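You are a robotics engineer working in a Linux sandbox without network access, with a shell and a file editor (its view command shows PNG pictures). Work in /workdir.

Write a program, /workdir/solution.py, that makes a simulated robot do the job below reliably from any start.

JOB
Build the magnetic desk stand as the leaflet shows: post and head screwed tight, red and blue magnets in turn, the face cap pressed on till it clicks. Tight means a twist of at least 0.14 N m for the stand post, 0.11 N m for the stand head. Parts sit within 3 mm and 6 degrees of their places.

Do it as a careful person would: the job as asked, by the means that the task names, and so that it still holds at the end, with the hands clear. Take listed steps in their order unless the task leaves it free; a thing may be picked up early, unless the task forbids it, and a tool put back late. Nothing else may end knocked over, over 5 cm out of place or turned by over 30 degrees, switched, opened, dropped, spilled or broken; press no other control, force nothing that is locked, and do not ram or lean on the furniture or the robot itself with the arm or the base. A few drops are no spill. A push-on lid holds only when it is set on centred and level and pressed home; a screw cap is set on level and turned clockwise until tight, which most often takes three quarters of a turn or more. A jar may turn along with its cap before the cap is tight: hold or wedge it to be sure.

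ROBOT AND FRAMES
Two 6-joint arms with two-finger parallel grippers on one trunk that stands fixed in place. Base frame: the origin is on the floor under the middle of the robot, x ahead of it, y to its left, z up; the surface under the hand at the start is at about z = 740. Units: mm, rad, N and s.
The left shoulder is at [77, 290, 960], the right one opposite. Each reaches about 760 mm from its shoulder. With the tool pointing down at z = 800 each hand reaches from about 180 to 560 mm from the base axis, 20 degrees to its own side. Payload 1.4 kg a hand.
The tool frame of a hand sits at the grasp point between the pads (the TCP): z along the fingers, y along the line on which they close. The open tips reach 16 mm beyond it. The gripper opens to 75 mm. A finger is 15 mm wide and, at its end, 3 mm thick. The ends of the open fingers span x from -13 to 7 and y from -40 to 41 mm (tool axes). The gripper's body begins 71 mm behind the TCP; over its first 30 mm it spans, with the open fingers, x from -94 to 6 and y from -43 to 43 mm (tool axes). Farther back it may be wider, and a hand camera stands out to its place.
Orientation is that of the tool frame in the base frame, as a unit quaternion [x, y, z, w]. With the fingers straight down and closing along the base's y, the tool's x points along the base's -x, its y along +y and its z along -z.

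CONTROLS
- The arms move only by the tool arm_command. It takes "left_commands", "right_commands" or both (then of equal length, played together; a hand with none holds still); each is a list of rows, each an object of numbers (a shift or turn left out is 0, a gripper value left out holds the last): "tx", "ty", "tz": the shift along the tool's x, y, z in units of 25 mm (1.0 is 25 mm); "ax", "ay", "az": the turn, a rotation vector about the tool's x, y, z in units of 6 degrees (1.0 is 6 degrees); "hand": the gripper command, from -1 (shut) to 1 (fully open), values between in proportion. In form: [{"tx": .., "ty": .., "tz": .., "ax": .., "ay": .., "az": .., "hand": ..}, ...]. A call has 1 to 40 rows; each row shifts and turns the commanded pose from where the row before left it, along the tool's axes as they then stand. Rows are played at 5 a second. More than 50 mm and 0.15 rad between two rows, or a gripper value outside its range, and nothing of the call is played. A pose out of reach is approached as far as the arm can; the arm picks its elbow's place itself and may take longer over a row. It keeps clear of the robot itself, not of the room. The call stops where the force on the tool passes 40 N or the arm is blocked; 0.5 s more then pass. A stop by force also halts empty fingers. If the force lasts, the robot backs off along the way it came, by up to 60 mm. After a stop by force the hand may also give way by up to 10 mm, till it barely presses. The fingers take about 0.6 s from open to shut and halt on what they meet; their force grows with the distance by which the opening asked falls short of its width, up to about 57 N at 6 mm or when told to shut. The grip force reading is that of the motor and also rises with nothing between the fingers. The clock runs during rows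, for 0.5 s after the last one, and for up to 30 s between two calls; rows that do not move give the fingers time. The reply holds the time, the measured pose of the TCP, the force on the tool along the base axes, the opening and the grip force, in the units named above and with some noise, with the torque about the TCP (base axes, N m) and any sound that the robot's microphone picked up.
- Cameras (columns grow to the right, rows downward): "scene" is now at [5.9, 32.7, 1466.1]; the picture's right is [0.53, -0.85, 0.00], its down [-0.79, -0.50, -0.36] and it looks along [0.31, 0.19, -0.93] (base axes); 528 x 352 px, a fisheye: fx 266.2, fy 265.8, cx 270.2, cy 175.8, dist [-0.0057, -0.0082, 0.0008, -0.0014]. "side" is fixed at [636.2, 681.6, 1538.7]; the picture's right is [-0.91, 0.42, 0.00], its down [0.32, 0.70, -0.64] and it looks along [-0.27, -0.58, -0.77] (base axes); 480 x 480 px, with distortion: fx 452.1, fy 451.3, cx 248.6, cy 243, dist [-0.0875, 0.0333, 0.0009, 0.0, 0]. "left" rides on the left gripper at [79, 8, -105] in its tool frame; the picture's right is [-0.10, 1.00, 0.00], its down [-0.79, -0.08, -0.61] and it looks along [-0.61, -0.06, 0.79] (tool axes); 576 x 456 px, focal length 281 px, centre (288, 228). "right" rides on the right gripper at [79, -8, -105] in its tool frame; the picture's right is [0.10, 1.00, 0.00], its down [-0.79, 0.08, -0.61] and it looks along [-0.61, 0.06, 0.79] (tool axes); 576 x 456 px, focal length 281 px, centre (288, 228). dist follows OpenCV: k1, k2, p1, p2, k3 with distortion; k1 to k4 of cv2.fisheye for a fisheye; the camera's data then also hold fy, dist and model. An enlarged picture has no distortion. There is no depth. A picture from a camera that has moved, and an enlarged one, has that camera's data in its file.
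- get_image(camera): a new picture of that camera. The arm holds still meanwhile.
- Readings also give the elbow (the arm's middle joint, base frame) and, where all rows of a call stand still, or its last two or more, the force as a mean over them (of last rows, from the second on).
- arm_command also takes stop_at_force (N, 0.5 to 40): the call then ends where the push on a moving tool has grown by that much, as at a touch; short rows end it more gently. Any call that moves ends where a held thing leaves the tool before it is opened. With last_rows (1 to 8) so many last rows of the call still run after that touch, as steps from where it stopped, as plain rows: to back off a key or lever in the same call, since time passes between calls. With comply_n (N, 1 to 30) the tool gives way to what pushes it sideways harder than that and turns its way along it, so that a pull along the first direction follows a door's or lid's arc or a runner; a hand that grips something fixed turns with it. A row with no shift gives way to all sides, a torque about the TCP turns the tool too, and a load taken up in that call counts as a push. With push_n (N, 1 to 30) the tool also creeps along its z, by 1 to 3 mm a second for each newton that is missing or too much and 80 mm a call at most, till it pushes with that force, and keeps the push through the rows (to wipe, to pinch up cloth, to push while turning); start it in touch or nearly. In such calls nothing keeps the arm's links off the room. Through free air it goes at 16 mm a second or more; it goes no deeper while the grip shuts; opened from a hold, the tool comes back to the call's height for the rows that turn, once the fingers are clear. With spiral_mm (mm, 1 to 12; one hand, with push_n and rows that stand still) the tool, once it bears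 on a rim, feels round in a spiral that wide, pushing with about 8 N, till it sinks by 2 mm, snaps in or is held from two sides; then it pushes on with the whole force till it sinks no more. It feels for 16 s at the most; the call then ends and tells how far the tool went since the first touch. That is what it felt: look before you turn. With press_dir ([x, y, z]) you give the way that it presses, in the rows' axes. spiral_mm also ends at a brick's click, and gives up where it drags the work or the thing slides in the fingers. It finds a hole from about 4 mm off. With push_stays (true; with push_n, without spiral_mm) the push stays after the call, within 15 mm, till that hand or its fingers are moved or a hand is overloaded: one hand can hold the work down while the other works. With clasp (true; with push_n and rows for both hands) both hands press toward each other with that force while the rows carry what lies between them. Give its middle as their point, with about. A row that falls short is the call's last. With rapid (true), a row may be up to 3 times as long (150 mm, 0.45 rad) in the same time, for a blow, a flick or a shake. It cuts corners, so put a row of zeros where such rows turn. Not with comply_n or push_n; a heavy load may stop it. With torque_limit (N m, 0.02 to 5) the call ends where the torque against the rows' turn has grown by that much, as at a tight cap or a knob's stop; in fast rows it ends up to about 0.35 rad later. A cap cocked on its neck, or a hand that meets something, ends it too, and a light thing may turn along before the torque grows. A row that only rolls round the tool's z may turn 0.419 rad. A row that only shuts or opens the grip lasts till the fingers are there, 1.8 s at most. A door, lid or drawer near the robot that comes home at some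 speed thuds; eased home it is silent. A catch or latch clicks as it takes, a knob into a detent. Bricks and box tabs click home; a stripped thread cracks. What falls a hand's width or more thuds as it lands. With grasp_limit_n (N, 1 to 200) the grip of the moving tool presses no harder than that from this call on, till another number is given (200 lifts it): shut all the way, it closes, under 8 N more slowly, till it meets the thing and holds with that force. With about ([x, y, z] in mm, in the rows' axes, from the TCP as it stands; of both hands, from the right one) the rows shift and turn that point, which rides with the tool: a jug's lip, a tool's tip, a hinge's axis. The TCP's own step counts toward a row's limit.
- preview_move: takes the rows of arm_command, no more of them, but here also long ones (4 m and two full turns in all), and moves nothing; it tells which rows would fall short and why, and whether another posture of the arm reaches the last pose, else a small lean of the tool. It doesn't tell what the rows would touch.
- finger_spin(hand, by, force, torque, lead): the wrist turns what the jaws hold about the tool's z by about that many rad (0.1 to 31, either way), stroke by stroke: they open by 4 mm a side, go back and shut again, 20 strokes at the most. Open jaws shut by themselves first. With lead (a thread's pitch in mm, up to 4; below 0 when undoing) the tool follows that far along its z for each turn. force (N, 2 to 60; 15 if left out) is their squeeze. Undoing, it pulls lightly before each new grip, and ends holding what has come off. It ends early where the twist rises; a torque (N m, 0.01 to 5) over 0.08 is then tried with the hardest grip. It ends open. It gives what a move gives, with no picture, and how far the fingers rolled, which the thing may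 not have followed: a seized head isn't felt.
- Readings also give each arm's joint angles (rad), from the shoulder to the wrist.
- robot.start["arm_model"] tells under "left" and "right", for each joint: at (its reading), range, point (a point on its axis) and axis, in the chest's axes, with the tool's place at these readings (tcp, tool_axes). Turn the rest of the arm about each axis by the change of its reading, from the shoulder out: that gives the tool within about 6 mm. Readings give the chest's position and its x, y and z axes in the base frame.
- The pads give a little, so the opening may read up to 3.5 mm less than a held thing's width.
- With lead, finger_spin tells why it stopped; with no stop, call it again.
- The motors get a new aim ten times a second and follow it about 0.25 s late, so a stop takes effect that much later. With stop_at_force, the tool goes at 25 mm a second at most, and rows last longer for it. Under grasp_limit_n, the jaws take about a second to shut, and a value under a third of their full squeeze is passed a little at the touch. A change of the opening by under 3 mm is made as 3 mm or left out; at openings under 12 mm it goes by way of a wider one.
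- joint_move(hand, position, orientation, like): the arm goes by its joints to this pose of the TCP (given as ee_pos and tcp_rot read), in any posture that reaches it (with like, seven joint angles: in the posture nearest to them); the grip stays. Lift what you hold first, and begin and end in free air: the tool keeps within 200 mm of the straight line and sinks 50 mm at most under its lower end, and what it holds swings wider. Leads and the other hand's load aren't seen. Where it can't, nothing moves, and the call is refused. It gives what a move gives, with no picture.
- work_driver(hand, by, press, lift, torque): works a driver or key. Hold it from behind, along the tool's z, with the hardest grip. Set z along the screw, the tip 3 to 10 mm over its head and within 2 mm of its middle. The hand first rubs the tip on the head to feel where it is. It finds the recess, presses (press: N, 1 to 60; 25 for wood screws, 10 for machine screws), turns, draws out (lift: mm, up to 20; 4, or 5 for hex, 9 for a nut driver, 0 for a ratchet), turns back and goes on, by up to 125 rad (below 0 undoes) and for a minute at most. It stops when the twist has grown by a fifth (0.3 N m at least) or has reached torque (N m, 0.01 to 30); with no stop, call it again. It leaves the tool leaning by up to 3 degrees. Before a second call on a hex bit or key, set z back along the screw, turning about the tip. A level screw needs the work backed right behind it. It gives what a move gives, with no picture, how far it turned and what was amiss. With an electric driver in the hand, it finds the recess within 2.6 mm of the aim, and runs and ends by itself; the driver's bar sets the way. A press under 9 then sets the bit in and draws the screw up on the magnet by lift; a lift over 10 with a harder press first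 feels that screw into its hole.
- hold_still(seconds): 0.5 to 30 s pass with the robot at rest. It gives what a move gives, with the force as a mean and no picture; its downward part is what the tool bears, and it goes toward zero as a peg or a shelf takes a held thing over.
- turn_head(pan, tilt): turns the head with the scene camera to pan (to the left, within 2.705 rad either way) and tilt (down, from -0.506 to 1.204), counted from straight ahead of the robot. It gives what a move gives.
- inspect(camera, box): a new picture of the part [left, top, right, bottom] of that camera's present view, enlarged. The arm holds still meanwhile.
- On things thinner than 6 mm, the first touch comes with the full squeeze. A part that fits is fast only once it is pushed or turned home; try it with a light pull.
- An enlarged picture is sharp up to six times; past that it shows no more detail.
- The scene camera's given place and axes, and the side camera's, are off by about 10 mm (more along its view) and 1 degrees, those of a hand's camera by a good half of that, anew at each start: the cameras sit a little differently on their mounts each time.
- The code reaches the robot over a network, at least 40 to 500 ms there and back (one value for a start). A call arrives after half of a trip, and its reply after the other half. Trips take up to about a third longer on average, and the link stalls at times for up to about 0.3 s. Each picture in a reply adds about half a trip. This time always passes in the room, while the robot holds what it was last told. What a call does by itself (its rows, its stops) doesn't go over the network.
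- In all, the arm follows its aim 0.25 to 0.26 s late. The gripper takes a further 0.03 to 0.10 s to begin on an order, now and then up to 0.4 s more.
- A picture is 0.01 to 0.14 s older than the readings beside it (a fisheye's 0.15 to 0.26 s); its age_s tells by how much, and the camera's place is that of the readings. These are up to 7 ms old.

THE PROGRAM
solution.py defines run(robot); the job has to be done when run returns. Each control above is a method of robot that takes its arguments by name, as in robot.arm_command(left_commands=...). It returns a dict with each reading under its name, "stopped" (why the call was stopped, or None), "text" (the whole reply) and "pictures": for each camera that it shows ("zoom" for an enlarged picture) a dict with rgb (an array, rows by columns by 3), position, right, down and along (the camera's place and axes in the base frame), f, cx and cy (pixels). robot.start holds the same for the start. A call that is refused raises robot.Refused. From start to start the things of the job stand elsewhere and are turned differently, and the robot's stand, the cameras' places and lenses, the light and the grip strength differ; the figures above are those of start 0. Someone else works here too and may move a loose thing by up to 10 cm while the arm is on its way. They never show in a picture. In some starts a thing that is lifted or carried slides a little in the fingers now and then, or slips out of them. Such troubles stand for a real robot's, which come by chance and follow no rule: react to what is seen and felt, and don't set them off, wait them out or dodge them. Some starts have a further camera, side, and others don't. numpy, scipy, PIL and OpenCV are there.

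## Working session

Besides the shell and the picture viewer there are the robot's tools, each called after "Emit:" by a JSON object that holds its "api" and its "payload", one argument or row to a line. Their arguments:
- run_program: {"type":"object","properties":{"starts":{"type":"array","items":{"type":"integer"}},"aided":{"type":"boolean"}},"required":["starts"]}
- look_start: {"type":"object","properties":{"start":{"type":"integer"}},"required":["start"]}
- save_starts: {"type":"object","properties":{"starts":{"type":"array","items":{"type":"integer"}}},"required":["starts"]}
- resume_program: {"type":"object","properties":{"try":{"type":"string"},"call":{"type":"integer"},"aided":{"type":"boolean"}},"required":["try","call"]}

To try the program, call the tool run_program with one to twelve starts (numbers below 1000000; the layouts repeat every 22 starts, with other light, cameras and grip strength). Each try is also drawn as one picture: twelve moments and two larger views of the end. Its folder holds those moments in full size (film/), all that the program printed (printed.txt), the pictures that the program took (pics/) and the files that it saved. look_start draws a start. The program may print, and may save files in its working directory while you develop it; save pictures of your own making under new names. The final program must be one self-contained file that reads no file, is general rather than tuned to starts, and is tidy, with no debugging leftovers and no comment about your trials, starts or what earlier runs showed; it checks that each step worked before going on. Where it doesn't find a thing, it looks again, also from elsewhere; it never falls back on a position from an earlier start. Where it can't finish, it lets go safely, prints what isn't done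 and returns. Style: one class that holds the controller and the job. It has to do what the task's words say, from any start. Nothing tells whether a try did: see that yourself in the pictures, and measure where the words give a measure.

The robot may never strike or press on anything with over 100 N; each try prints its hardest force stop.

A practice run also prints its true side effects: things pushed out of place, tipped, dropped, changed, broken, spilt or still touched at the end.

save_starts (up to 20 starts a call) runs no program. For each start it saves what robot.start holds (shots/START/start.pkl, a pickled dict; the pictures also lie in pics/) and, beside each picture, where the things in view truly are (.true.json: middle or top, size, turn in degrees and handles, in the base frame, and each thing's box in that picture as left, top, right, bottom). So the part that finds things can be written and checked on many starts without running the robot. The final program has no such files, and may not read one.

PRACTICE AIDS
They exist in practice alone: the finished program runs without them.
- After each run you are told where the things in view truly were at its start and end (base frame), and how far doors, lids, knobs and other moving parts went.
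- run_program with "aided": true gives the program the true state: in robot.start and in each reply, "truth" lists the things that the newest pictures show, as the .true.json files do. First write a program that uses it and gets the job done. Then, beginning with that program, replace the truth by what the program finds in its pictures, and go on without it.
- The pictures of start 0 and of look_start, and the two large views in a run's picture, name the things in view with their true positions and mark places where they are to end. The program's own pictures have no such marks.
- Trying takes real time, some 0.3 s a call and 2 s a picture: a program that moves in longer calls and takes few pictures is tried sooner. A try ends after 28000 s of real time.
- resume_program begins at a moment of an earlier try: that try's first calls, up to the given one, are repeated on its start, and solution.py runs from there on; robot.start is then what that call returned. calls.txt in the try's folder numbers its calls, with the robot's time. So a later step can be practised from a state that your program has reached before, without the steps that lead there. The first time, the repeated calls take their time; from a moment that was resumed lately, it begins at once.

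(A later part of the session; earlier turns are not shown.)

```bash
cd /workdir && cat src/30_ctrl.py
```

```text
class DeskStandJob:
    def __init__(self, robot):
        self.robot = robot
        self.now = robot.start
        self.aim = {hand: self.angles(hand) for hand in SIDE}
        self.waypoint = dict(self.aim)                          # where each arm last stood in free air
        self.rounding = {hand: np.eye(4) for hand in SIDE}      # what rounding the rows has added to the aim
        self.lag = {hand: DEAD_BAND.copy() for hand in SIDE}
        self.doubt = {hand: AIM_DOUBT.copy() for hand in SIDE}
        self.kick = {hand: np.array([KICK, KICK]) for hand in SIDE}
        self.errors = {hand: np.zeros(len(ARM_SPREAD)) for hand in SIDE}
        self.sightings = {hand: [] for hand in SIDE}
        self.lens = {hand: inverse(self.read_pose(hand)) @ self.given_pose(robot.start["pictures"][hand])
                     for hand in SIDE}
        self.mount = {hand: self.lens[hand][:3, 3].copy() for hand in SIDE}     # where the robot takes each lens to be
        self.optics = {name: (p["f"], np.array(p["rgb"].shape[1::-1], float))
                       for name, p in robot.start["pictures"].items()}
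        self.out = set(SIDE)        # the hands that are not parked
        self.held = None            # the part in a hand; its "grasp" is its pose in the tool frame
        self.parts = []             # each with its "kind", its "pose" and whether it is "built" in
        self.foot = None
        self.eye = None             # the pose of the head's camera
        self.table = None           # the table's axes: the pose that the pallet had at first
        self.pallet = None
        self.leaflet = None
        self.bench = []             # the solids of the table, the leaflet and the robot's platform
        self.mishaps = []           # the tool's poses at which something went wrong
        self.misses = []            # the parts that were not where they seemed to be
        self.brace = np.zeros(3)    # the moment with which a hand keeps the stand flat while it screws
        self.clicked = False

    # ------------------------------------------------------------ readings

    def read_pose(self, hand):
        return frame(self.now[hand + "_ee_pos"], Rotation.from_quat(self.now[hand + "_tcp_rot"]).as_matrix())

    @staticmethod
    def given_pose(picture):
        u, _, v = np.linalg.svd(np.array([picture["right"], picture["down"], picture["along"]], float).T)
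        return frame(picture["position"], u @ v)

    def angles(self, hand):
        """The joint angles, made finer with the tool's pose, since all readings are rounded."""
        q, s = self.now[hand + "_joint angles"], SIDE[hand]
        a = np.array([-s * q[0], q[1], q[3], q[4], s * (q[5] - math.pi / 2), -s * q[6]])
        T, read = forward(hand, a), self.read_pose(hand)
        weight = np.r_[[1 / 0.08] * 3, [1 / 0.001] * 3]
        J = jacobian(hand, a) * weight[:, None]
        miss = np.r_[read[:3, 3] - T[:3, 3], rot_log(read[:3, :3] @ T[:3, :3].T)] * weight
        return a + np.linalg.solve(J.T @ J + np.eye(6) / 0.0006 ** 2, J.T @ miss)

    def tool(self, hand, a=None):
        return true_pose(hand, self.angles(hand) if a is None else a, self.errors[hand])

    def opening(self, hand):
        return self.now[hand + "_gripper_width"]

    # ------------------------------------------------------------ joint angles for a pose

    def solve(self, hand, T):
        """The angles to be read when the tool truly stands at T. They may lie beyond the joints' ranges."""
        x = self.errors[hand]
        bare = T @ inverse(nudged(np.eye(4), x[14:20]))
        a = backward(hand, turned(shifted(bare, -x[:3]), rot_exp((-x[3], -x[4], 0)), arm_base(hand)))
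        return a - x[5:11] - sag(a - x[5:11], x)

    @staticmethod
    def within_reach(hand, a, margin, width=75):
        """Whether the arm can take these angles, and rise a little from there with its elbow still."""
        return (np.all(a > JOINT_LOW + margin) and np.all(a < JOINT_HIGH - margin) and
                all(body_room(hand, a + rise * np.array([0, -1, 0, 0.6, 0, 0]), width) > 0 for rise in (0, 0.2)))

    def above(self, hand, T, point, height):
        """Angles that hold a point of the tool above where T has it, with the elbow already as at T."""
        a = self.solve(hand, T)
        if np.any(a < JOINT_LOW - 0.08) or np.any(a > JOINT_HIGH + 0.08):
            raise Trouble("the place is out of reach")
        return self.solve_with(hand, shifted(T, height * UP), point, ELBOW_STILL, a.clip(JOINT_LOW, JOINT_HIGH))

    def solve_with(self, hand, T, point, free, a=None, slide=False):
        """Angles near a that put a point of the tool where T has it, and the rest near T, by the free joints.

        With slide, the shoulder is to do the last part of the way later."""
        a = self.angles(hand) if a is None else a.copy()
        start = a.copy()
        moving = free | (SHOULDER & slide)
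        weight = np.r_[10, 10, 10, 150, 150, 150]
        for _ in range(4):
            now = self.tool(hand, a)
            here = apply(now, point)
            miss = np.r_[apply(T, point) - here, rot_log(T[:3, :3] @ now[:3, :3].T)]
            J = jacobian(hand, a + self.errors[hand][5:11], here)[:, moving]
            a[moving] += np.linalg.lstsq(J * weight[:, None], miss * weight, rcond=None)[0]
        return np.clip(np.where(free, a, start), JOINT_LOW, JOINT_HIGH)

    # ------------------------------------------------------------ moving

    def play(self, hand, aims, width=None, rest=0, **options):
        """Lead the motors through a list of joint aims, one row each unless a step is too long."""
        rows, last = [], self.aim[hand]
        for aim in aims:
            for n in itertools.count(1):
                poses = [forward(hand, last + (aim - last) * k / n) for k in range(n + 1)]
                steps = np.array([offset(A, B) for A, B in zip(poses, poses[1:])])
                if np.all(np.linalg.norm(steps.reshape(-1, 2, 3), axis=2) < (45, 0.14)):
                    break
            for A, B in zip(poses, poses[1:]):
                row = (offset(A @ self.rounding[hand], B) / ROW_GRAIN).round() * ROW_GRAIN
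                self.rounding[hand] = nudged(np.eye(4), offset(B, nudged(A @ self.rounding[hand], row)))
                rows.append(dict(zip(("tx", "ty", "tz", "ax", "ay", "az"), map(float, row / ROW_UNITS))))
            last = aim
        rows += [{"tx": 0.0} for _ in range(rest)]
        if width is not None:
            rows[0]["hand"] = float(np.clip(width / 37.55 - 1, -1, 1))
        self.aim[hand] = last
        for first in range(0, len(rows), 40):
            self.now = self.robot.arm_command(**{hand + "_commands": rows[first:first + 40]}, **options)
            self.clicked |= any(sound in self.now["text"].partition("heard:")[2] for sound in ("snap", "click"))
            if self.now["stopped"] or "out of reach" in self.now["text"]:
                for each in SIDE if self.now["stopped"] else [hand]:        # a stop resets the aims of both arms
                    self.aim[each], self.rounding[each] = self.angles(each), np.eye(4)
                    self.doubt[each] = AIM_DOUBT * (4 if each == hand else 1)
                raise Trouble("the arm did not get there: " + (self.now["stopped"] or "out of reach"))

    def steer(self, hand, goal, free=ALL_JOINTS, pace=30.0, width=None, touching=False):
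        """Take the free joints to goal. Friction keeps each behind its aim, so aim ahead by that lag."""
        start = self.angles(hand)
        step = np.where(free & (np.abs(goal - start) > 0.2 * DEAD_BAND), goal - start, 0)
        rows = math.ceil(max(np.abs(step * (450, 450, 400, 300, 250, 250)).max() / pace, 1))
        path, still = np.linspace(start, start + step, rows + 1), self.slack(hand)
        self.play(hand, [np.where(step == 0, still, self.lead(hand, a, np.sign(step))) for a in path], width, rest=3)
        moved = self.angles(hand) - start
        if not touching and np.abs(moved).max() > 2 * DEG:
            self.note_lag(hand, np.sign(step) * (moved * np.sign(step) > 2 * DEG))

    def lead(self, hand, a, way):
        """The aim at which the joints, moving that way, come to angles a."""
        return a + way * self.lag[hand] * burden(a) - DROOP

    def note_lag(self, hand, way):
        """The motors' aim cannot be read. Correct it and the joints' lags by where a free move has ended."""
        a, moved, doubt = self.angles(hand), way != 0, self.doubt[hand] + AIM_DOUBT / 2000
        miss = (self.lead(hand, a, way) - self.aim[hand]) * moved
        if np.abs(miss[4:]).max() > 1.5 * DEG:      # the robot has bent the way to keep clear of itself
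            doubt[:6, :6] += 9 * AIM_DOUBT[:6, :6]
        rates = np.linalg.inv(jacobian(hand, self.aim[hand], np.array([400.0, 0, 850])))
        H = np.c_[rates, -np.diag(way * burden(a))][moved]
        expected = H @ doubt @ H.T + np.diag(SCATTER[moved] ** 2)
        limit = 2 * np.sqrt(np.diag(expected))
        gain = doubt @ H.T @ np.linalg.inv(expected)
        change = gain @ np.clip(miss[moved], -limit, limit)
        self.aim[hand] = self.aim[hand] + rates @ change[:6]
        self.lag[hand] += change[6:]
        self.doubt[hand] = doubt - gain @ H @ doubt

    def slack(self, hand):
        """The aims at which the joints stay where they are and push nothing."""
        return np.r_[self.aim[hand][0], (self.angles(hand) - DROOP)[1:]]

    def trim(self, hand, T, point, within=0.3, rise=None):
        """Line a point of the tool up with T by short pulses, which move a sticking joint less than a steady pull.

        The height is set to within rise mm; without rise the point is put on the shoulder's arc through its goal."""
        free = WRIST_JOINTS | (SHOULDER & (rise is not None))
        enough = np.array([1, (rise or 1) / 450, 1, within / 240, within / 170, 0.6 * DEG])
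        for _ in range(12):
            start = self.angles(hand)
            step = self.solve_with(hand, T, point, free) - start
            if abs(step[1]) < enough[1]:
                step = self.solve_with(hand, shifted(T, self.height_over(hand, T, point) * UP * free[1]), point,
                                       WRIST_JOINTS, slide=True) - start
            way = np.sign(step) * (np.abs(step) > enough)
            if not way.any():
                return
            want = np.minimum(np.abs(step), np.where(SHOULDER, 0.5, 1) * DEG)
            rest, side = self.slack(hand), ((way > 0).astype(int), np.arange(6))
            pulse = way * burden(start) * (self.kick[hand][side] + want / KICK_GAIN)
            self.play(hand, [rest + pulse, rest], rest=2)
            moved = self.angles(hand) - start
            short = np.abs(way) * want - way * moved
            self.kick[hand][side] = np.clip(self.kick[hand][side] + 0.45 * short / KICK_GAIN, 0.4 * KICK, 2 * KICK)
            crept = LIFTING_JOINTS & (way == 0) & (np.abs(moved) > 0.2 * DEG)
            sprung = WRIST_JOINTS & (np.abs(pulse) > 3.2 * DEG) & (way * moved < 0.15 * DEG)
            if crept.any() or sprung.any():     # the aim that pulls this joint is not where it was thought
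                self.doubt[hand] += AIM_DOUBT / (8 if sprung.any() else 20)
                self.note_lag(hand, np.sign(moved) * crept - way * sprung)
        if np.abs(step[:5]).max() > 1.1 * DEG or abs(step[1]) > enough[1] + 0.4 * DEG:
            self.doubt[hand] += 4 * AIM_DOUBT
            raise Trouble("the hand cannot be lined up")

    def height_over(self, hand, T, point):
        return (apply(self.tool(hand), point) - apply(T, point))[2]

    def glide(self, hand, T, point, pace=8.0, touching=False):
        """A short move up or down with the elbow kept still."""
        self.steer(hand, self.solve_with(hand, T, point, ELBOW_STILL), ELBOW_STILL, pace, touching=touching)

    def sink(self, hand, depth):
        """Lower the tool by the shoulder alone, so that the other joints stay as they were trimmed."""
        a = self.angles(hand)
        self.steer(hand, a - SHOULDER * depth / jacobian(hand, a)[2, 1], SHOULDER, 3, touching=True)

    @staticmethod
    def pressing(hand, a, point, force, moment=0 * UP):
        """The extra aim with which the joints push a point with a force (N) and turn it with a moment (N m)."""
        return np.r_[force / 1000, moment] @ jacobian(hand, a, point) / STIFFNESS

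    def wiggle(self, hand, T, point, depth):
        """Lean lightly on a held part and shove it to and fro over T, harder and harder, till it has sunk by depth."""
        start = self.tool(hand)
        here = apply(start, point)
        toward = heading(apply(T, point) - here)
        for force in np.arange(1.5, 4.4, 0.4):
            a = self.solve_with(hand, shifted(T, (self.height_over(hand, T, point) - 4) * UP), point, ELBOW_STILL)
            shoves = [rot_z(toward + turn * DEG) @ (force, 0, 0) for turn in (0, 180, 60, 240, 120, 300)]
            pushes, aim = np.repeat([0 * UP, *shoves, 0 * UP], 2, 0) - 2.5 * UP, self.lead(hand, a, SHOULDER)
            self.play(hand, [aim + self.pressing(hand, a, here, push) for push in pushes], rest=1)
            if self.height_over(hand, start, point) < -depth:
                return

    def set_jaws(self, hand, width, squeeze=200):
        self.play(hand, [self.slack(hand)], width, rest=6 if width == 0 else 3, grasp_limit_n=squeeze)

    # ------------------------------------------------------------ room to move

    def obstacles(self, but=()):
        solids = self.bench + placed(PALLET_SOLIDS, self.pallet) if self.bench else []
        for part in self.parts:
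            if part is not self.held and not any(part is p for p in but):
                solids += placed(SHAPES[part["kind"]]["solids"], part["pose"])
        return solids

    def travel(self, hand, goal, width=None):
        """Go to far joint angles, over whatever is in the way and no higher."""
        for other in self.out - {hand}:
            self.park(other)
        self.out.add(hand)
        load = moved_balls(self.held["grasp"], part_balls(self.held["kind"])) if self.held else np.zeros((0, 4))
        solids, start, widest = self.obstacles(), self.angles(hand), max(width or 0, self.opening(hand))

        def room(a):
            balls = moved_balls(self.tool(hand, a), np.r_[arm_balls(hand, a, widest), load])
            return min(clearance(balls, solids), body_room(hand, a, widest) + 10)

        def plumb(a, z):
            T = self.tool(hand, a)
            return np.clip(self.solve(hand, shifted(T, (z - T[2, 3]) * UP)), JOINT_LOW + 0.06, JOINT_HIGH - 0.06)

        def swung(a, z):
            for _ in range(60):
                lack = z - self.tool(hand, a)[2, 3]
                if lack < 2:
                    break
                joint = 1 if body_room(hand, a, widest) > 30 and a[1] > -0.4 or a[2] < 1.2 else 2
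                a = np.clip(a + min(lack / 400, 0.04) * (np.eye(6)[3] - np.eye(6)[joint]), JOINT_LOW, JOINT_HIGH - 0.06)
            return a

        def shortfall(a, b, least):
            return max(least - min(room(c) for c in np.linspace(a, b, int(np.abs(b - a).max() / 0.025) + 2)), 0)

        def climb(a, z):
            climbs = [(shortfall(a, b, min(room(a) - 2, 12)), b) for b in (swung(a, z), plumb(a, z))]
            return min(climbs, key=lambda c: c[0])

        ways, level = [], max(self.tool(hand, a)[2, 3] for a in (start, goal))
        for z in level + np.arange(0, 300, 15):
            (leaving, up), (arriving, over) = climb(start, z), climb(goal, z)
            crossing = shortfall(up, over, 15)
            ways.append((leaving + crossing + arriving, up, over))
            if not crossing:
                break
        _, up, over = min(ways, key=lambda way: way[0])
        for a, b, pace in ((start, up, 25), (up, over, 25 if self.held else 40), (over, goal, 20)):
            if np.abs(b - a).max() > 0.3 * DEG:
                self.steer(hand, b, pace=pace, width=width if b is not up else None)
            self.waypoint[hand] = b

    def park(self, hand):
        others, self.out = self.out - {hand}, {hand}
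        self.travel(hand, backward(hand, frame((208, 476 * SIDE[hand], 980), tool_axes(SIDE[hand] * 50 * DEG, 0))))
        self.out = others

    # ------------------------------------------------------------ cameras

    def zoom(self, camera, box):
        return self.robot.inspect(camera=camera, box=[int(round(b)) for b in box])["pictures"]["zoom"]

    def look(self, hand, points, margin):
        """An enlarged view of some points, with margin mm around them, through the hand's camera."""
        f, size = self.optics[hand]
        camera = {"pose": self.tool(hand) @ self.lens[hand], "f": f, "centre": size / 2}
        px = project(camera, points)
        pad = margin * f / np.linalg.norm(np.mean(points, 0) - camera["pose"][:3, 3])
        low, high = np.clip(px.min(0) - pad, 0, size), np.clip(px.max(0) + pad, 0, size)
        half = size / 2 * np.clip(((high - low) / size).max(), 1 / 6, 1)
        middle = np.clip((low + high) / 2, half, size - half)
        for _ in range(3):
            picture = self.zoom(hand, np.r_[middle - half, middle + half])
            if np.linalg.norm(picture["position"] - apply(self.read_pose(hand), self.mount[hand])) < 0.9:
                break
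            self.play(hand, [], rest=1)     # the arm has crept since it was last read
        view = make_view(picture, self.tool(hand) @ self.lens[hand])
        view["hand"], view["angles"] = hand, self.angles(hand)
        return view

    def screened(self, view, *but):
        """The view, knowing what hides what: the fingers, the pallet's rim and all parts but those named."""
        view["screens"] = []
        if "hand" in view:
            tool = self.tool(view["hand"])
            view["screens"] += placed(finger_solids(self.opening(view["hand"])), tool) + placed(RIM_SOLIDS, self.pallet)
        for part in self.parts:
            if not any(part is p for p in but):
                pose = tool @ part["grasp"] if part is self.held else part["pose"]
                view["screens"] += placed(SHAPES[part["kind"]]["solids"], pose)
        return view

    # ------------------------------------------------------------ calibration

    def learn(self, view, seen, info, known, doubt):
        """Correct the arm's errors with a part that was seen at one pose and is known to be at another."""
        hand = view["hand"]
        weight = loosened(info, np.linalg.inv(spread(*doubt)))
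        in_tool = inverse(self.tool(hand, view["angles"])) @ seen
        self.sightings[hand].append((view["angles"], in_tool, known, np.linalg.cholesky(weight).T))

        def misses(y):
            out = [W @ offset(known, true_pose(hand, a, y * ARM_SPREAD) @ rel)
                   for a, rel, known, W in self.sightings[hand]]
            return np.concatenate([m / (1 + m @ m / 20) ** 0.25 for m in out] + [y])

        self.errors[hand] = ARM_SPREAD * least_squares(misses, self.errors[hand] / ARM_SPREAD, method="lm", ftol=1e-3).x
        view["pose"] = self.tool(hand) @ self.lens[hand]
        return self.tool(hand) @ in_tool

    def stance(self, hand, point, far, swing, pitch):
        """Angles at which the hand's camera looks at a point from that far, or None."""
        def roomy(T):
            balls = moved_balls(T, arm_balls(hand, self.solve(hand, T), 60))
            return clearance(balls, self.obstacles()) > (25 if self.sightings[hand] else 50)

        yaw = heading(point - arm_base(hand)) + swing
        for more in np.arange(0, 30, 5) * DEG:
            camera = frame(R=tool_axes(yaw, pitch + more)) @ self.lens[hand]
            T = frame(point - camera[:3, 3] - far * camera[:3, 2], tool_axes(yaw, pitch + more))
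            T = next(filter(roomy, (shifted(T, lift * UP) for lift in range(0, 121, 10))), None)
            if T is not None and self.within_reach(hand, self.solve(hand, T), 0.15):
                return self.solve(hand, T)
        return None

    def free_spots(self, hand, radius):
        """Places on the mat with the room around each, those handy for the hand first."""
        spots = apply(self.pallet, lattice((PALLET[0] - radius - 8, PALLET[1] - radius - 8, 0), 20))
        apart = [np.linalg.norm((spots[:, None] - part_points(p["kind"], p["pose"]))[..., :2], axis=2).min(1)
                 for p in self.parts if p is not self.held]
        apart.append(np.hypot(*(spots - self.foot["pose"][:3, 3])[:, :2].T) - 50)
        apart += [np.hypot(*(spots - apply(self.pallet, peg))[:, :2].T) - 5 for peg in PEGS]
        room = np.min(apart, 0) - radius
        reach = np.hypot(*(spots - arm_base(hand))[:, :2].T)
        order = np.argsort(np.abs(reach - 400) / 10 - np.minimum(room, 45))
        return [spots[i] for i in order if room[i] > 15]

    def find_fingers(self, hand):
        """Find where the camera sits on its gripper, from the fingertips seen against the mat."""
        for spot in self.free_spots(hand, 40)[::5][:5]:
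            a = self.stance(hand, spot, 230, 0, 0)
            if a is None:
                continue
            self.travel(hand, a, width=56)
            self.set_jaws(hand, 56)
            tool, shape = self.tool(hand), finger_shape(self.opening(hand))
            view = self.look(hand, apply(tool, np.vstack(shape["lines"])), 12)
            T, _, share = find_shape(view, shape, [tool], 16, spread(6, 6, 6, 0.6, 0.6, 0.6), deep=12)
            if share > 0.8:
                self.lens[hand] = inverse(T) @ view["pose"]
                return
        raise Trouble("the %s camera does not show its fingertips" % hand)

    def calibrate(self, hand):
        """Learn how the arm's true pose differs from its readings, by looking at the foot from several sides."""
        self.sightings[hand], self.errors[hand], stood = [], 0 * ARM_SPREAD, self.foot["pose"][:3, 3]
        self.find_fingers(hand)
        self.sight_foot(hand)
        self.survey()
        if np.linalg.norm(self.foot["pose"][:3, 3] - stood) > 4:
            raise Trouble("the foot has been moved")

    def place_platform(self):
        """The head's camera may have put all things some way off. The arms tell where the robot is among them."""
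        T = frame((260, 0, 780), tool_axes(0, 0))
        ahead = np.mean([(self.tool(hand, backward(hand, T)) - T)[0, 3] for hand in SIDE])
        self.bench += placed([PLATFORM], frame((ahead, 0, 0)))

    def sight_foot(self, hand):
        foot, known = self.foot, self.foot["pose"]
        points = part_points("foot", known)
        for far, swing, pitch, doubt in STANCES:
            a = self.stance(hand, known[:3, 3] + 15 * UP, far, swing * DEG, pitch * DEG)
            if a is None:
                continue
            self.travel(hand, a, width=75)
            doubt = doubt if self.sightings[hand] else 60
            view = self.screened(self.look(hand, points, doubt), foot)
            seen, info, share = find_shape(view, SHAPES["foot"], [known], doubt, spread(doubt, doubt, doubt, 5, 5, 5),
                                           deep=doubt / 3)
            if share > 0.4:
                self.learn(view, seen, info, known, SIGHTING)
        if len(self.sightings[hand]) < 4:
            raise Trouble("the %s camera does not show the foot" % hand)
```

```bash
cd /workdir && cat src/40_survey.py src/60_screw.py src/70_job.py src/90_run.py
```

```text
    # ------------------------------------------------------------ taking stock

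    def level_under(self, points):
        """The height of what lies under each point: the table, the mat or the stand."""
        points = np.asarray(points, float)
        on_pallet = np.all(np.abs(apply(inverse(self.pallet), points)[..., :2]) < PALLET, axis=-1)
        level = np.where(on_pallet, MAT, TABLE)
        for part in self.parts:
            if part["built"] and part["kind"] in DECKS:
                radius, height = DECKS[part["kind"]]
                over = np.linalg.norm((points - part["pose"][:3, 3])[..., :2], axis=-1) < radius
                level = np.where(over & (points[..., 2] > part["pose"][2, 3]), part["pose"][2, 3] + height, level)
        return level

    def overview(self):
        """A sharp view of the pallet and the table around it through the head's camera."""
        self.withdraw()
        self.robot.turn_head(pan=0.0, tilt=1.0)
        self.now = self.robot.hold_still(seconds=0.5)
        whole = self.robot.get_image(camera="scene")["pictures"]["scene"]
        rough, source = unbent(whole, self.eye if self.foot else self.given_pose(whole))
        table = self.table if self.foot else mat_outline(rough)[0]
        pictures = []
        for y in (-310, 0, 310):
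            px = project(rough, apply(table, corners((-215, y - 175, -12), (280, y + 175, -12)))).astype(np.float32)
            px = cv2.remap(source, px[None], None, cv2.INTER_LINEAR, borderMode=cv2.BORDER_REPLICATE)[0]
            px = px.clip(0, self.optics["scene"][1])
            pictures.append(self.zoom("scene", np.r_[px.min(0), px.max(0)]))
        return stitched(pictures, rough["pose"], apply(table, corners((-215, -480, -12), (280, 480, -12))))

    def find_bench(self, view):
        """Set the head's camera right by the level mat, then find the leaflet."""
        rough, seen = mat_pose(view)
        self.table = self.pallet = frame(rough[:3, 3], rot_z(heading(seen[:3, 0])))
        self.eye = view["pose"] = self.table @ inverse(seen) @ view["pose"]
        poses = [self.table @ frame((215, 30, -12), rot_z(a * DEG)) for a in np.arange(-16, 17, 1.0)]
        fits = [fit_shape(view, LEAFLET, shifted(T, shift), (shifted(T, shift), spread(9, 9, 1, 0.5, 3, 2)))
                for T, shift in scan_shape(view, LEAFLET, poses, lattice((60, 170, 0), 4), 3, 5)]
        leaflet, _, share = max(fits, key=lambda fit: fit[2])
        self.leaflet = apply(leaflet if share > 0.4 else poses[16], LEAFLET_BULK)
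        self.bench = [hull(apply(self.table, TABLE_BULK)), hull(self.leaflet)]

    def follow_pallet(self, view):
        """The pallet is loose, and takes along what lies on it."""
        _, seen = mat_pose(view)
        pallet = frame((*seen[:2, 3], MAT), rot_z(heading(seen[:3, 0])))
        for part in [p for p in self.parts if self.level_under(p["pose"][:3, 3]) > TABLE]:
            part["pose"] = pallet @ inverse(self.pallet) @ part["pose"]
        self.pallet = pallet

    def by_colour(self, view, kind, pixel, ignored):
        """Fits of a coloured part at each patch of its colour."""
        fits = []
        for px in colour_spots(colour_mask(view, kind) & (1 - ignored), part_balls(kind)[:, 0].max() / pixel)[:6]:
            ray = view["pose"][:3, 3] + np.outer(np.arange(0, 1400, 1.0), sight(view, px))
            point = ray[np.argmax(ray[:, 2] < self.level_under(ray) + 6)] - 6 * UP
            poses = [shifted(T, point) for T in sum(rests(kind), [])]
            fits.append(find_shape(view, SHAPES[kind], poses, 3, spread(4, 4, 1, 2, 2, 20), slack=1))
        return fits

    def by_edges(self, view, kind, poses, pixel, ignored):
        """Fits of a part where the edges of some of its poses match best, anywhere on or around the pallet."""
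        for rim in (*apply(self.pallet, RIMS), apply(self.table, TABLE_EDGE)) if kind == "post" else ():
            ignored = ignored | silhouette(view, rim)
        shape, maps = SHAPES[kind], edge_maps(view, 2) * (1 - ignored)
        places = apply(self.table, lattice(REGION, 3 * pixel) + (35, 0, 40))
        places = np.r_[places, (places + 200 * UP)[self.level_under(places + 200 * UP) > self.level_under(places)]]
        places[:, 2] = self.level_under(places)
        px = project(view, places + middle_of(kind, poses[0])).astype(int)
        shown = (px >= 0).all(1) & (px < ignored.shape[::-1]).all(1)
        side = int(70 / pixel)
        density = np.sort([cv2.blur(m, (side, side)) for m in maps[::2]], 0)
        busy = (density[3] > 0.035) | (density[5] > 0.25) & (kind == "post")     # a post's edges run mostly one way
        places = places[shown][busy[px[shown, 1], px[shown, 0]]]
        cells, guesses = np.round((places - MAT * UP) / 110) @ (1, 100, 10000), []
        for cell in np.unique(cells):
            middle = places[cells == cell].mean(0)
            guesses += best_shifts({**view, "screens": []}, maps, shape, [shifted(T, middle) for T in poses],
                                   places[cells == cell] - middle, 20 / pixel, 2)
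        poses = [shifted(T, shift) for _, T, shift in sorted(guesses, key=lambda g: -g[0])[:12 * STOCK[kind]]]
        fits = [fit_shape(view, shape, T, (T, spread(6, 6, 4, 6, 6, 15)), (7, 5, 4, 3, 2, 2)) for T in poses]
        return [rated(view, kind, fit) for fit in fits]

    def credible(self, view, kind, T, ignored):
        """Whether a fit lies where a part could, shows for the most part, and has not proved false twice."""
        middle = middle_of(kind, T)
        px = np.clip(project(view, middle).astype(int)[::-1], 0, np.subtract(ignored.shape, 1))
        near = np.all(np.abs(apply(inverse(self.table), middle) - (35, 0, 0))[:2] < np.add(REGION[:2], 10))
        shown, whole = (len(seen_edges(v, SHAPES[kind], T)[0]) for v in (view, {**view, "screens": []}))
        misses = sum(distance(kind, T, p["pose"]) < 15 for p in self.misses if p["kind"] == kind)
        return near and not ignored[tuple(px)] and shown > 0.45 * whole and misses < 2

    def spot(self, view, kind, count, pixel, ignored):
        """Up to count poses at which a wide view shows a part of this kind, outside the ignored pixels."""
        def best(fits, least):
            found = []
            for T, _, share in sorted(fits, key=lambda fit: -fit[2]):
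                apart = [distance(kind, T, P) for P in found]
                apart += [distance(kind, T, p["pose"]) / 2 for p in self.built(kind)]
                if share > least and min(apart, default=99) > 9 and self.credible(view, kind, T, ignored):
                    found.append(T)
            return found[:count]

        if kind in COLOURS:
            return best(self.by_colour(view, kind, pixel, ignored), 0.3)
        upright, askew = rests(kind)
        fits = self.by_edges(view, kind, upright, pixel, ignored)
        if sum(not self.on_stand(T) for T in best(fits, CLEAR_SHARE[kind])) < count:
            fits += self.by_edges(view, kind, askew, pixel, ignored)
        for lean in (0, PEG_LEAN) if kind == "post" else ():
            poses = [tipped(kind, self.pallet @ frame(PEGS[0]), yaw * DEG, lean) for yaw in range(0, 360, 10)]
            fits.append(find_shape(view, SHAPES[kind], poses, 3, spread(2, 2, 1, 2, 2, 2), slack=2))
        return best(fits, 0.75 * CLEAR_SHARE[kind])

    def take_stock(self, view):
        """Note where the loose parts lie that a wide view shows. Those it does not show keep their last places."""
        middle = on_level(view, np.array(view["lab"].shape[1::-1]) / 2, MAT)
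        pixel = np.linalg.norm(middle - view["pose"][:3, 3]) / view["f"]
        gaudy = np.max([colour_mask(view, colour) for colour in ("red", "blue", "ring")], 0)
        blank = (view["lab"][..., 0] < 0.5).astype(np.uint8)
        ignored = silhouette(view, self.leaflet) | patches(gaudy, pixel) | grown(blank, 4)
        for part in self.parts:
            if part["built"] and part["kind"] in COLOURS:
                ignored |= grown(silhouette(view, part_points(part["kind"], part["pose"])), 4 / pixel)
        self.screened(view, *self.loose())
        for kind, count in STOCK.items():
            count -= len(self.built(kind))
            poses = self.spot(view, kind, count, pixel, ignored) if count else []
            unseen = [p for p in self.loose(kind) if all(distance(kind, T, p["pose"]) > 25 for T in poses)]
            self.parts = [p for p in self.parts if p["built"] or p["kind"] != kind]
            charted = kind in COLOURS and "hand" not in view    # the head's camera places these more truly than an arm
            found = [dict(kind=kind, pose=self.settled(view, kind, T), built=False, charted=charted) for T in poses]
            self.parts += (found + unseen)[:count]
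            for T in poses if kind in ("foot", "cover", "head", "cap") else ():
                ignored |= silhouette(view, part_points(kind, T))

    def loose(self, kind=None):
        return [p for p in self.parts if not p["built"] and kind in (None, p["kind"])]

    def built(self, kind=None):
        return [p for p in self.parts if p["built"] and kind in (None, p["kind"])]

    def settled(self, view, kind, T):
        """A pose that was seen, made level if it nearly is, and moved along the line of sight till the part rests."""
        ray = middle_of(kind, T) - view["pose"][:3, 3]
        for axis in range(3 if kind == "ballast" else 1):
            if abs(T[2, 2 - axis]) > math.cos(7 * DEG):
                T = turned(T, rot_between(T[:3, 2 - axis] * np.sign(T[2, 2 - axis]), UP), middle_of(kind, T))
        if kind != "ballast" and abs(T[2, 2]) < math.sin(12 * DEG):
            T = turned(T, rot_between(T[:3, 2], T[:3, 2] * (1, 1, 0)), middle_of(kind, T))
        points = part_points(kind, T)
        inward = 5 * unit((middle_of(kind, T) - points) * (1, 1, 0))
        gap = (points[:, 2] - self.level_under(points + inward + 4 * UP)).min()
        ray[2] = min(ray[2], -0.6 * math.hypot(*ray[:2]))
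        return shifted(T, -ray * gap / ray[2]) if abs(gap) < 14 else T

    def survey(self):
        """Find the stand and the loose parts with the head's camera."""
        view = self.overview()
        if self.foot:
            self.follow_pallet(view)
            with contextlib.suppress(Trouble):      # the hand's camera checks it again before it is touched
                self.see_stand(view, self.foot, 110)
        else:
            self.find_bench(view)
        self.take_stock(view)
        if not self.foot:
            if not self.loose("foot"):
                raise Trouble("the foot is not seen")
            self.foot = self.loose("foot")[0]
            self.foot["built"] = True

    def search(self, kind):
        """Look for a part that the head's camera does not show, through the hands' cameras."""
        behind = self.foot["pose"][:3, 3] + (70, 0, 0)
        looks = [(behind, hand, swing * SIDE[hand]) for swing in (-20, -50) for hand in SIDE]
        for x, y in ((130, -220), (130, 220), (-80, 0), (-80, -250), (-80, 250), (130, -400), (130, 400)):
            looks.append((apply(self.pallet, (x, y, 0)), "left" if y > 0 else "right", 0))
        for place, hand, swing in sorted(looks, key=lambda look: look[1] not in self.out):
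            a = self.stance(hand, place, 320, swing * DEG, 0)
            if a is not None:
                self.travel(hand, a, width=75)
                self.take_stock(self.look(hand, place[None], 140))
                if self.loose(kind):
                    return
        raise Trouble("no %s is found" % kind)

    # ------------------------------------------------------------ screwing and pressing

    def moment_about(self, hand, point):
        lever = (self.tool(hand)[:3, 3] - point) / 1000
        return self.now[hand + "_moment"] + np.cross(lever, self.now[hand + "_wrist_force"])

    def swing(self, hand, T, axis, start, end, push=0.0):
        """Lead the tool about an upright axis from one angle to another, both counted from T, pushing down.

        While it pushes it braces, as far as it can: a grip gives way about the line on which it closes."""
        turns = np.linspace(start, end, int(abs(end - start) / (0.07 if push else 0.12)) + 2)
        path = np.array([self.solve(hand, turned(T, rot_z(turn), axis)) for turn in turns])
        ways = np.clip(np.gradient(path, axis=0) / (abs(turns[1] - turns[0]) + 1e-9) / 0.02, -1, 1)
        aims = []
        for a, way, turn in zip(path, ways, turns):
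            facing = rot_z(turn) @ np.cross(T[:3, 1], UP)
            brace = facing * (facing @ self.brace if push else 0)
            aims.append(self.lead(hand, a, way) + self.pressing(hand, a, axis, -push * UP, brace))
        self.play(hand, aims, rest=1)

    def plan_strokes(self, hand, part, height):
        """How good a hand is for working on top of the stand, its pitch, and the yaws between which it can turn."""
        kind, place = part["kind"], frame(part["pose"][:3, 3])
        solids = self.obstacles(self.built())
        middle = heading(place[:3, 3] - arm_base(hand))
        ways = []
        for degrees in range(15, 56, 5):
            def easy(yaw):
                T = place @ grip_pose(kind, yaw, degrees * DEG, height)
                a = self.solve(hand, T)
                return (self.within_reach(hand, a, 0.2) and a[2] > 0.9 and
                        clearance(moved_balls(T, arm_balls(hand, a, 75)), solids) > 15)

            first, last = (len(list(itertools.takewhile(easy, middle + side * np.arange(0, 51, 5) * DEG))) - 1
                           for side in (1, -1))
            worth = first + last - degrees / 2 + (hand in self.out) - 100 * (first + last < 8)
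            ways.append((worth, hand, degrees * DEG, middle + 5 * DEG * first, middle - 5 * DEG * last))
        return max(ways)

    def see_screw(self, hand, part, guide):
        """Measure where a part that is being screwed stands; returns that, and how high it is on its guide."""
        kind, last = part["kind"], inverse(guide["pose"]) @ part["pose"]
        points = np.r_[part_points(kind, part["pose"]), part_points(guide["kind"], guide["pose"])]
        view = self.look(hand, points[np.abs(points[:, 2] - part["pose"][2, 3]) < 60], 8)
        below = self.see_stand(view, guide, 14, part)
        turns = heading(last[:3, 0]) + np.arange(0, 60 if kind == "head" else 1, 10) * DEG
        self.screened(view, part)
        for rises in ((0,), (0, -2, 2, -4, 4)):
            poses = [below @ frame((last[2, 3] + rise) * UP, rot_z(turn)) for rise in rises for turn in turns]
            fits = [fit_shape(view, SHAPES[kind], T, (T, spread(0.7, 0.7, 1.5, 0.5, 0.5, 10)), (9, 6, 4, 3, 2))
                    for T in poses]
            seen, _, share = max(fits, key=lambda fit: fit[2])
            if share > 0.6:
                break
        if share < 0.35:
            self.misses.append(part)
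            if sum(p is part for p in self.misses) > 2 and last[2, 3] > SCREWS[kind].home + 3.5:
                part["built"] = False       # its thread had not taken hold, so it may have come off
            raise Trouble("the %s is not seen on the %s" % (kind, guide["kind"]))
        height = offset(below, seen)[2]
        part["pose"] = frame(guide["pose"][:3, 3] + height * UP, rot_z(heading(seen[:3, 0])))
        return seen, height - SCREWS[kind].home

    def stroke(self, hand, part, T, axis, span, step, push, enough):
        """Turn the gripped part clockwise in steps, by span or till the last two twists read are enough.

        The hand presses down so that the loose foot does not turn along, and braces against what would tip it onto
        its rim. Returns the turn and the twists."""
        axis = np.r_[axis[:2], T[2, 3] - 10]
        twists, turn, inside = [], 0.0, apply(inverse(T), axis)
        while turn < span - 1e-6 and not (len(twists) > 1 and np.mean(twists[-2:]) > enough):
            start, turn = turn, min(turn + step, span)
            self.swing(hand, T, axis, -start, -turn, push)
            moment, facing = self.moment_about(hand, (*axis[:2], MAT)), np.cross(self.tool(hand)[:3, 1], UP)
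            self.brace = limited(self.brace + 0.5 * facing * (facing @ moment), 1.0)
            twists += [moment[2]] * (2 if moment[2] > enough + 0.1 else 1)
            if np.linalg.norm((apply(self.tool(hand), inside) - axis)[:2]) > 5 + 0.3 * push:
                break       # the stand has begun to roll away
        part["pose"] = part["pose"] @ frame(R=rot_z(-turn))
        self.play(hand, [self.slack(hand)], rest=1)
        return turn, twists

    def tighten(self, step):
        """Run a part down its thread in long strokes, then pull it tight in short ones that cannot tip the stand."""
        kind, (part,), (guide,), screw = step.kind, self.built(step.kind), self.built(step.guide), SCREWS[step.kind]
        worth, hand, pitch, first, last = max(self.plan_strokes(hand, part, screw.height) for hand in SIDE)
        if worth < -50:
            raise Trouble("no hand can turn the %s" % kind)

        def grip(pose, yaw):
            return frame(pose[:3, 3]) @ grip_pose(kind, yaw, pitch, screw.height)

        width, middle = min(GRIPS[kind].width + 24, 75), (first + last) / 2
        over = part_balls(kind)[:, 2].max() - screw.height + 15
        self.travel(hand, self.above(hand, grip(part["pose"], middle), TIPS, over), width)
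        seen, left = self.see_screw(hand, part, guide)
        self.glide(hand, grip(seen, middle), TIPS)
        yaw, idle, snug, margin, self.brace = middle, [0.06] * 3, False, 0.09, np.zeros(3)
        for _ in range(int(6 * 2 * math.pi / (first - last)) + 10):
            start = middle + 15 * DEG if snug else first
            self.swing(hand, grip(seen, start), seen[:3, 3], yaw - start, 0)
            seen, left = self.see_screw(hand, part, guide)
            self.trim(hand, grip(seen, start), TIPS, 1.2, 3)
            self.set_jaws(hand, 0)
            if not -4.5 < self.opening(hand) - GRIPS[kind].width < 1.5:
                raise Trouble("the fingers did not close on the %s" % kind)
            friction = np.median(idle)      # the twist read while the thread runs free is the arm's own
            if snug:
                way = 36 * DEG, 3 * DEG, 22, friction + screw.twist + margin
            else:
                way = first - last, (first - last) / 3 if left > 1.0 else 12 * DEG, 15, friction + 0.06
            turn, twists = self.stroke(hand, part, grip(seen, start), seen[:3, 3], *way)
            yaw = start - turn
            self.set_jaws(hand, width)
            reached = np.mean(twists[-2:])
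            if snug and reached > way[-1]:
                break
            if snug and reached > friction + screw.twist:
                margin = max(margin - 0.02, 0.035)
            idle += [] if snug else twists
            snug = left < -0.1 or left < 2 and reached > friction + 0.05
        else:
            raise Trouble("the %s does not come tight" % kind)
        _, left = self.see_screw(hand, part, guide)
        self.glide(hand, shifted(self.tool(hand), over * UP), TIPS)
        if left > 2:
            raise Trouble("the %s has jammed on its thread" % kind)
        part["pose"][2, 3], part["fast"] = guide["pose"][2, 3] + screw.home, True

    def press(self, step):
        """Press the cap home with the shut fingertips, harder and harder till it clicks."""
        (part,), (guide,) = self.built(step.kind), self.built(step.guide)
        _, hand, pitch, first, last = max(self.plan_strokes(hand, part, CAP_TOP) for hand in SIDE)
        grip = grip_pose(step.kind, (first + last) / 2, pitch, CAP_TOP)
        self.travel(hand, self.above(hand, frame(part["pose"][:3, 3]) @ grip, TIPS, 25), 0)
        view = self.look(hand, part_points(step.kind, part["pose"]), 25)
        T = frame(self.see_stand(view, guide, 7)[:3, 3] + step.height * UP) @ grip
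        self.glide(hand, shifted(T, 8 * UP), TIPS)
        self.trim(hand, T, TIPS, 0.8)
        self.sink(hand, self.height_over(hand, T, TIPS) + 2)
        a = self.angles(hand)
        for push in (7, 12, 17, 22, 26, 30):
            if not self.clicked:
                aim = self.lead(hand, a, SHOULDER) + self.pressing(hand, a, apply(T, TIPS), -push * UP)
                self.play(hand, [aim], rest=3)
        self.play(hand, [self.slack(hand)], rest=1)
        self.glide(hand, shifted(T, 30 * UP), TIPS)
        part["built"] = part["fast"] = self.clicked
        if not self.clicked:
            raise Trouble("the cap does not click")

    # ------------------------------------------------------------ the job

    def release(self):
        """After a mishap: put down what is still held and lift the hands clear."""
        for hand in sorted(self.out):
            if self.held and self.opening(hand) > GRIPS[self.held["kind"]].width - 5:
                self.put_aside(hand)
            elif self.held:
                self.parts = [p for p in self.parts if p is not self.held]
                self.held = None
            else:
                self.play(hand, [self.slack(hand)], rest=1)
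                self.set_jaws(hand, min(self.opening(hand) + 12, 75))
            self.back_off(hand)

    def back_off(self, hand):
        """Lift the hand. Close to the robot's body it goes back the way it came instead."""
        if body_room(hand, self.angles(hand), self.opening(hand)) < 15:
            self.steer(hand, self.waypoint[hand], pace=8)
        else:
            self.glide(hand, shifted(self.tool(hand), 45 * UP), TIPS)

    def put_aside(self, hand):
        part, kind = self.held, self.held["kind"]
        self.back_off(hand)
        solids, width = self.obstacles(), GRIPS[kind].width + 12
        spots = self.free_spots(hand, span_of(kind) + 8)[::7][:6]
        lies = [np.eye(3)] + [part["pose"][:3, :3]] * (tilt_of(part["pose"]) > 25 * DEG)
        poses = [shifted(resting(kind, rot_z(yaw * DEG) @ R), spot)
                 for R in lies for spot in spots for yaw in range(0, 360, 15)]
        goal = min(poses, key=lambda T: self.awkwardness(hand, T @ inverse(part["grasp"]), width, solids))
        self.set_down(hand, goal, goal)

    def persist(self, action, *details):
        """Do something, and try it again after a mishap."""
        self.mishaps, self.misses = [], []
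        for attempt in range(8):
            try:
                if attempt:
                    self.release()
                    self.survey()
                return action(*details)
            except (Trouble, self.robot.Refused, ValueError) as trouble:
                last = trouble
                self.mishaps += [self.tool(hand) for hand in self.out]
        raise Trouble(str(last))

    def make_room(self):
        """Move those magnets aside that a hand could not take later without brushing the stand."""
        for part in self.loose("red") + self.loose("blue"):
            if self.on_stand(part["pose"], ELBOW_ROOM):
                self.relay(self.plan_relay(part, shifted(self.foot["pose"], POCKET_HEIGHT * UP)))

    def check_magnets(self):
        """Make sure that all magnets still sit in their pockets before the cap hides them."""
        (head,) = self.built("head")
        if not any(self.on_stand(cap["pose"]) for cap in self.loose("cap")):
            hand = self.hover(head["pose"][:3, 3] + 25 * UP)
            for part in self.built("red") + self.built("blue"):
                part["built"] = False
                self.confirm(hand, part, head, part["seat"])
                part["built"] = True

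    def steps_left(self):
        done = [p["kind"] for p in self.built() if p["kind"] not in (*SCREWS, "cap") or p.get("fast")]
        return [step for i, step in enumerate(STEPS) if STEPS[:i + 1].count(step) > done.count(step.kind)]

    def advance(self):
        """Do the next step of the leaflet, or what is left of it."""
        step = self.steps_left()[0]
        if len(self.built(step.kind)) < STOCK[step.kind]:
            if step.kind == "post" and not self.mishaps:
                self.make_room()
            if step.kind == "cap":
                self.check_magnets()
            self.place(step)
        if step.kind in SCREWS:
            self.tighten(step)
        if step.kind == "cap":
            self.press(step)

    def withdraw(self):
        for hand in sorted(self.out):
            self.park(hand)

    def run(self):
        try:
            self.persist(self.survey)
            for hand in ("right", "left"):
                self.persist(self.calibrate, hand)
            self.place_platform()
            for _ in range(2 * len(STEPS)):
                if self.steps_left():
                    self.persist(self.advance)
        except Trouble as trouble:
            print("Stopped because %s." % trouble)
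        left = [step.kind for step in self.steps_left()]
        print("Not done: %s." % ", ".join(left) if left else "The desk stand is built.")
        for action in (self.release, self.withdraw) if left else (self.withdraw,):
            try:
                action()
            except (Trouble, self.robot.Refused) as trouble:
                print("The hands are not clear: %s." % trouble)


def run(robot):
    DeskStandJob(robot).run()
```

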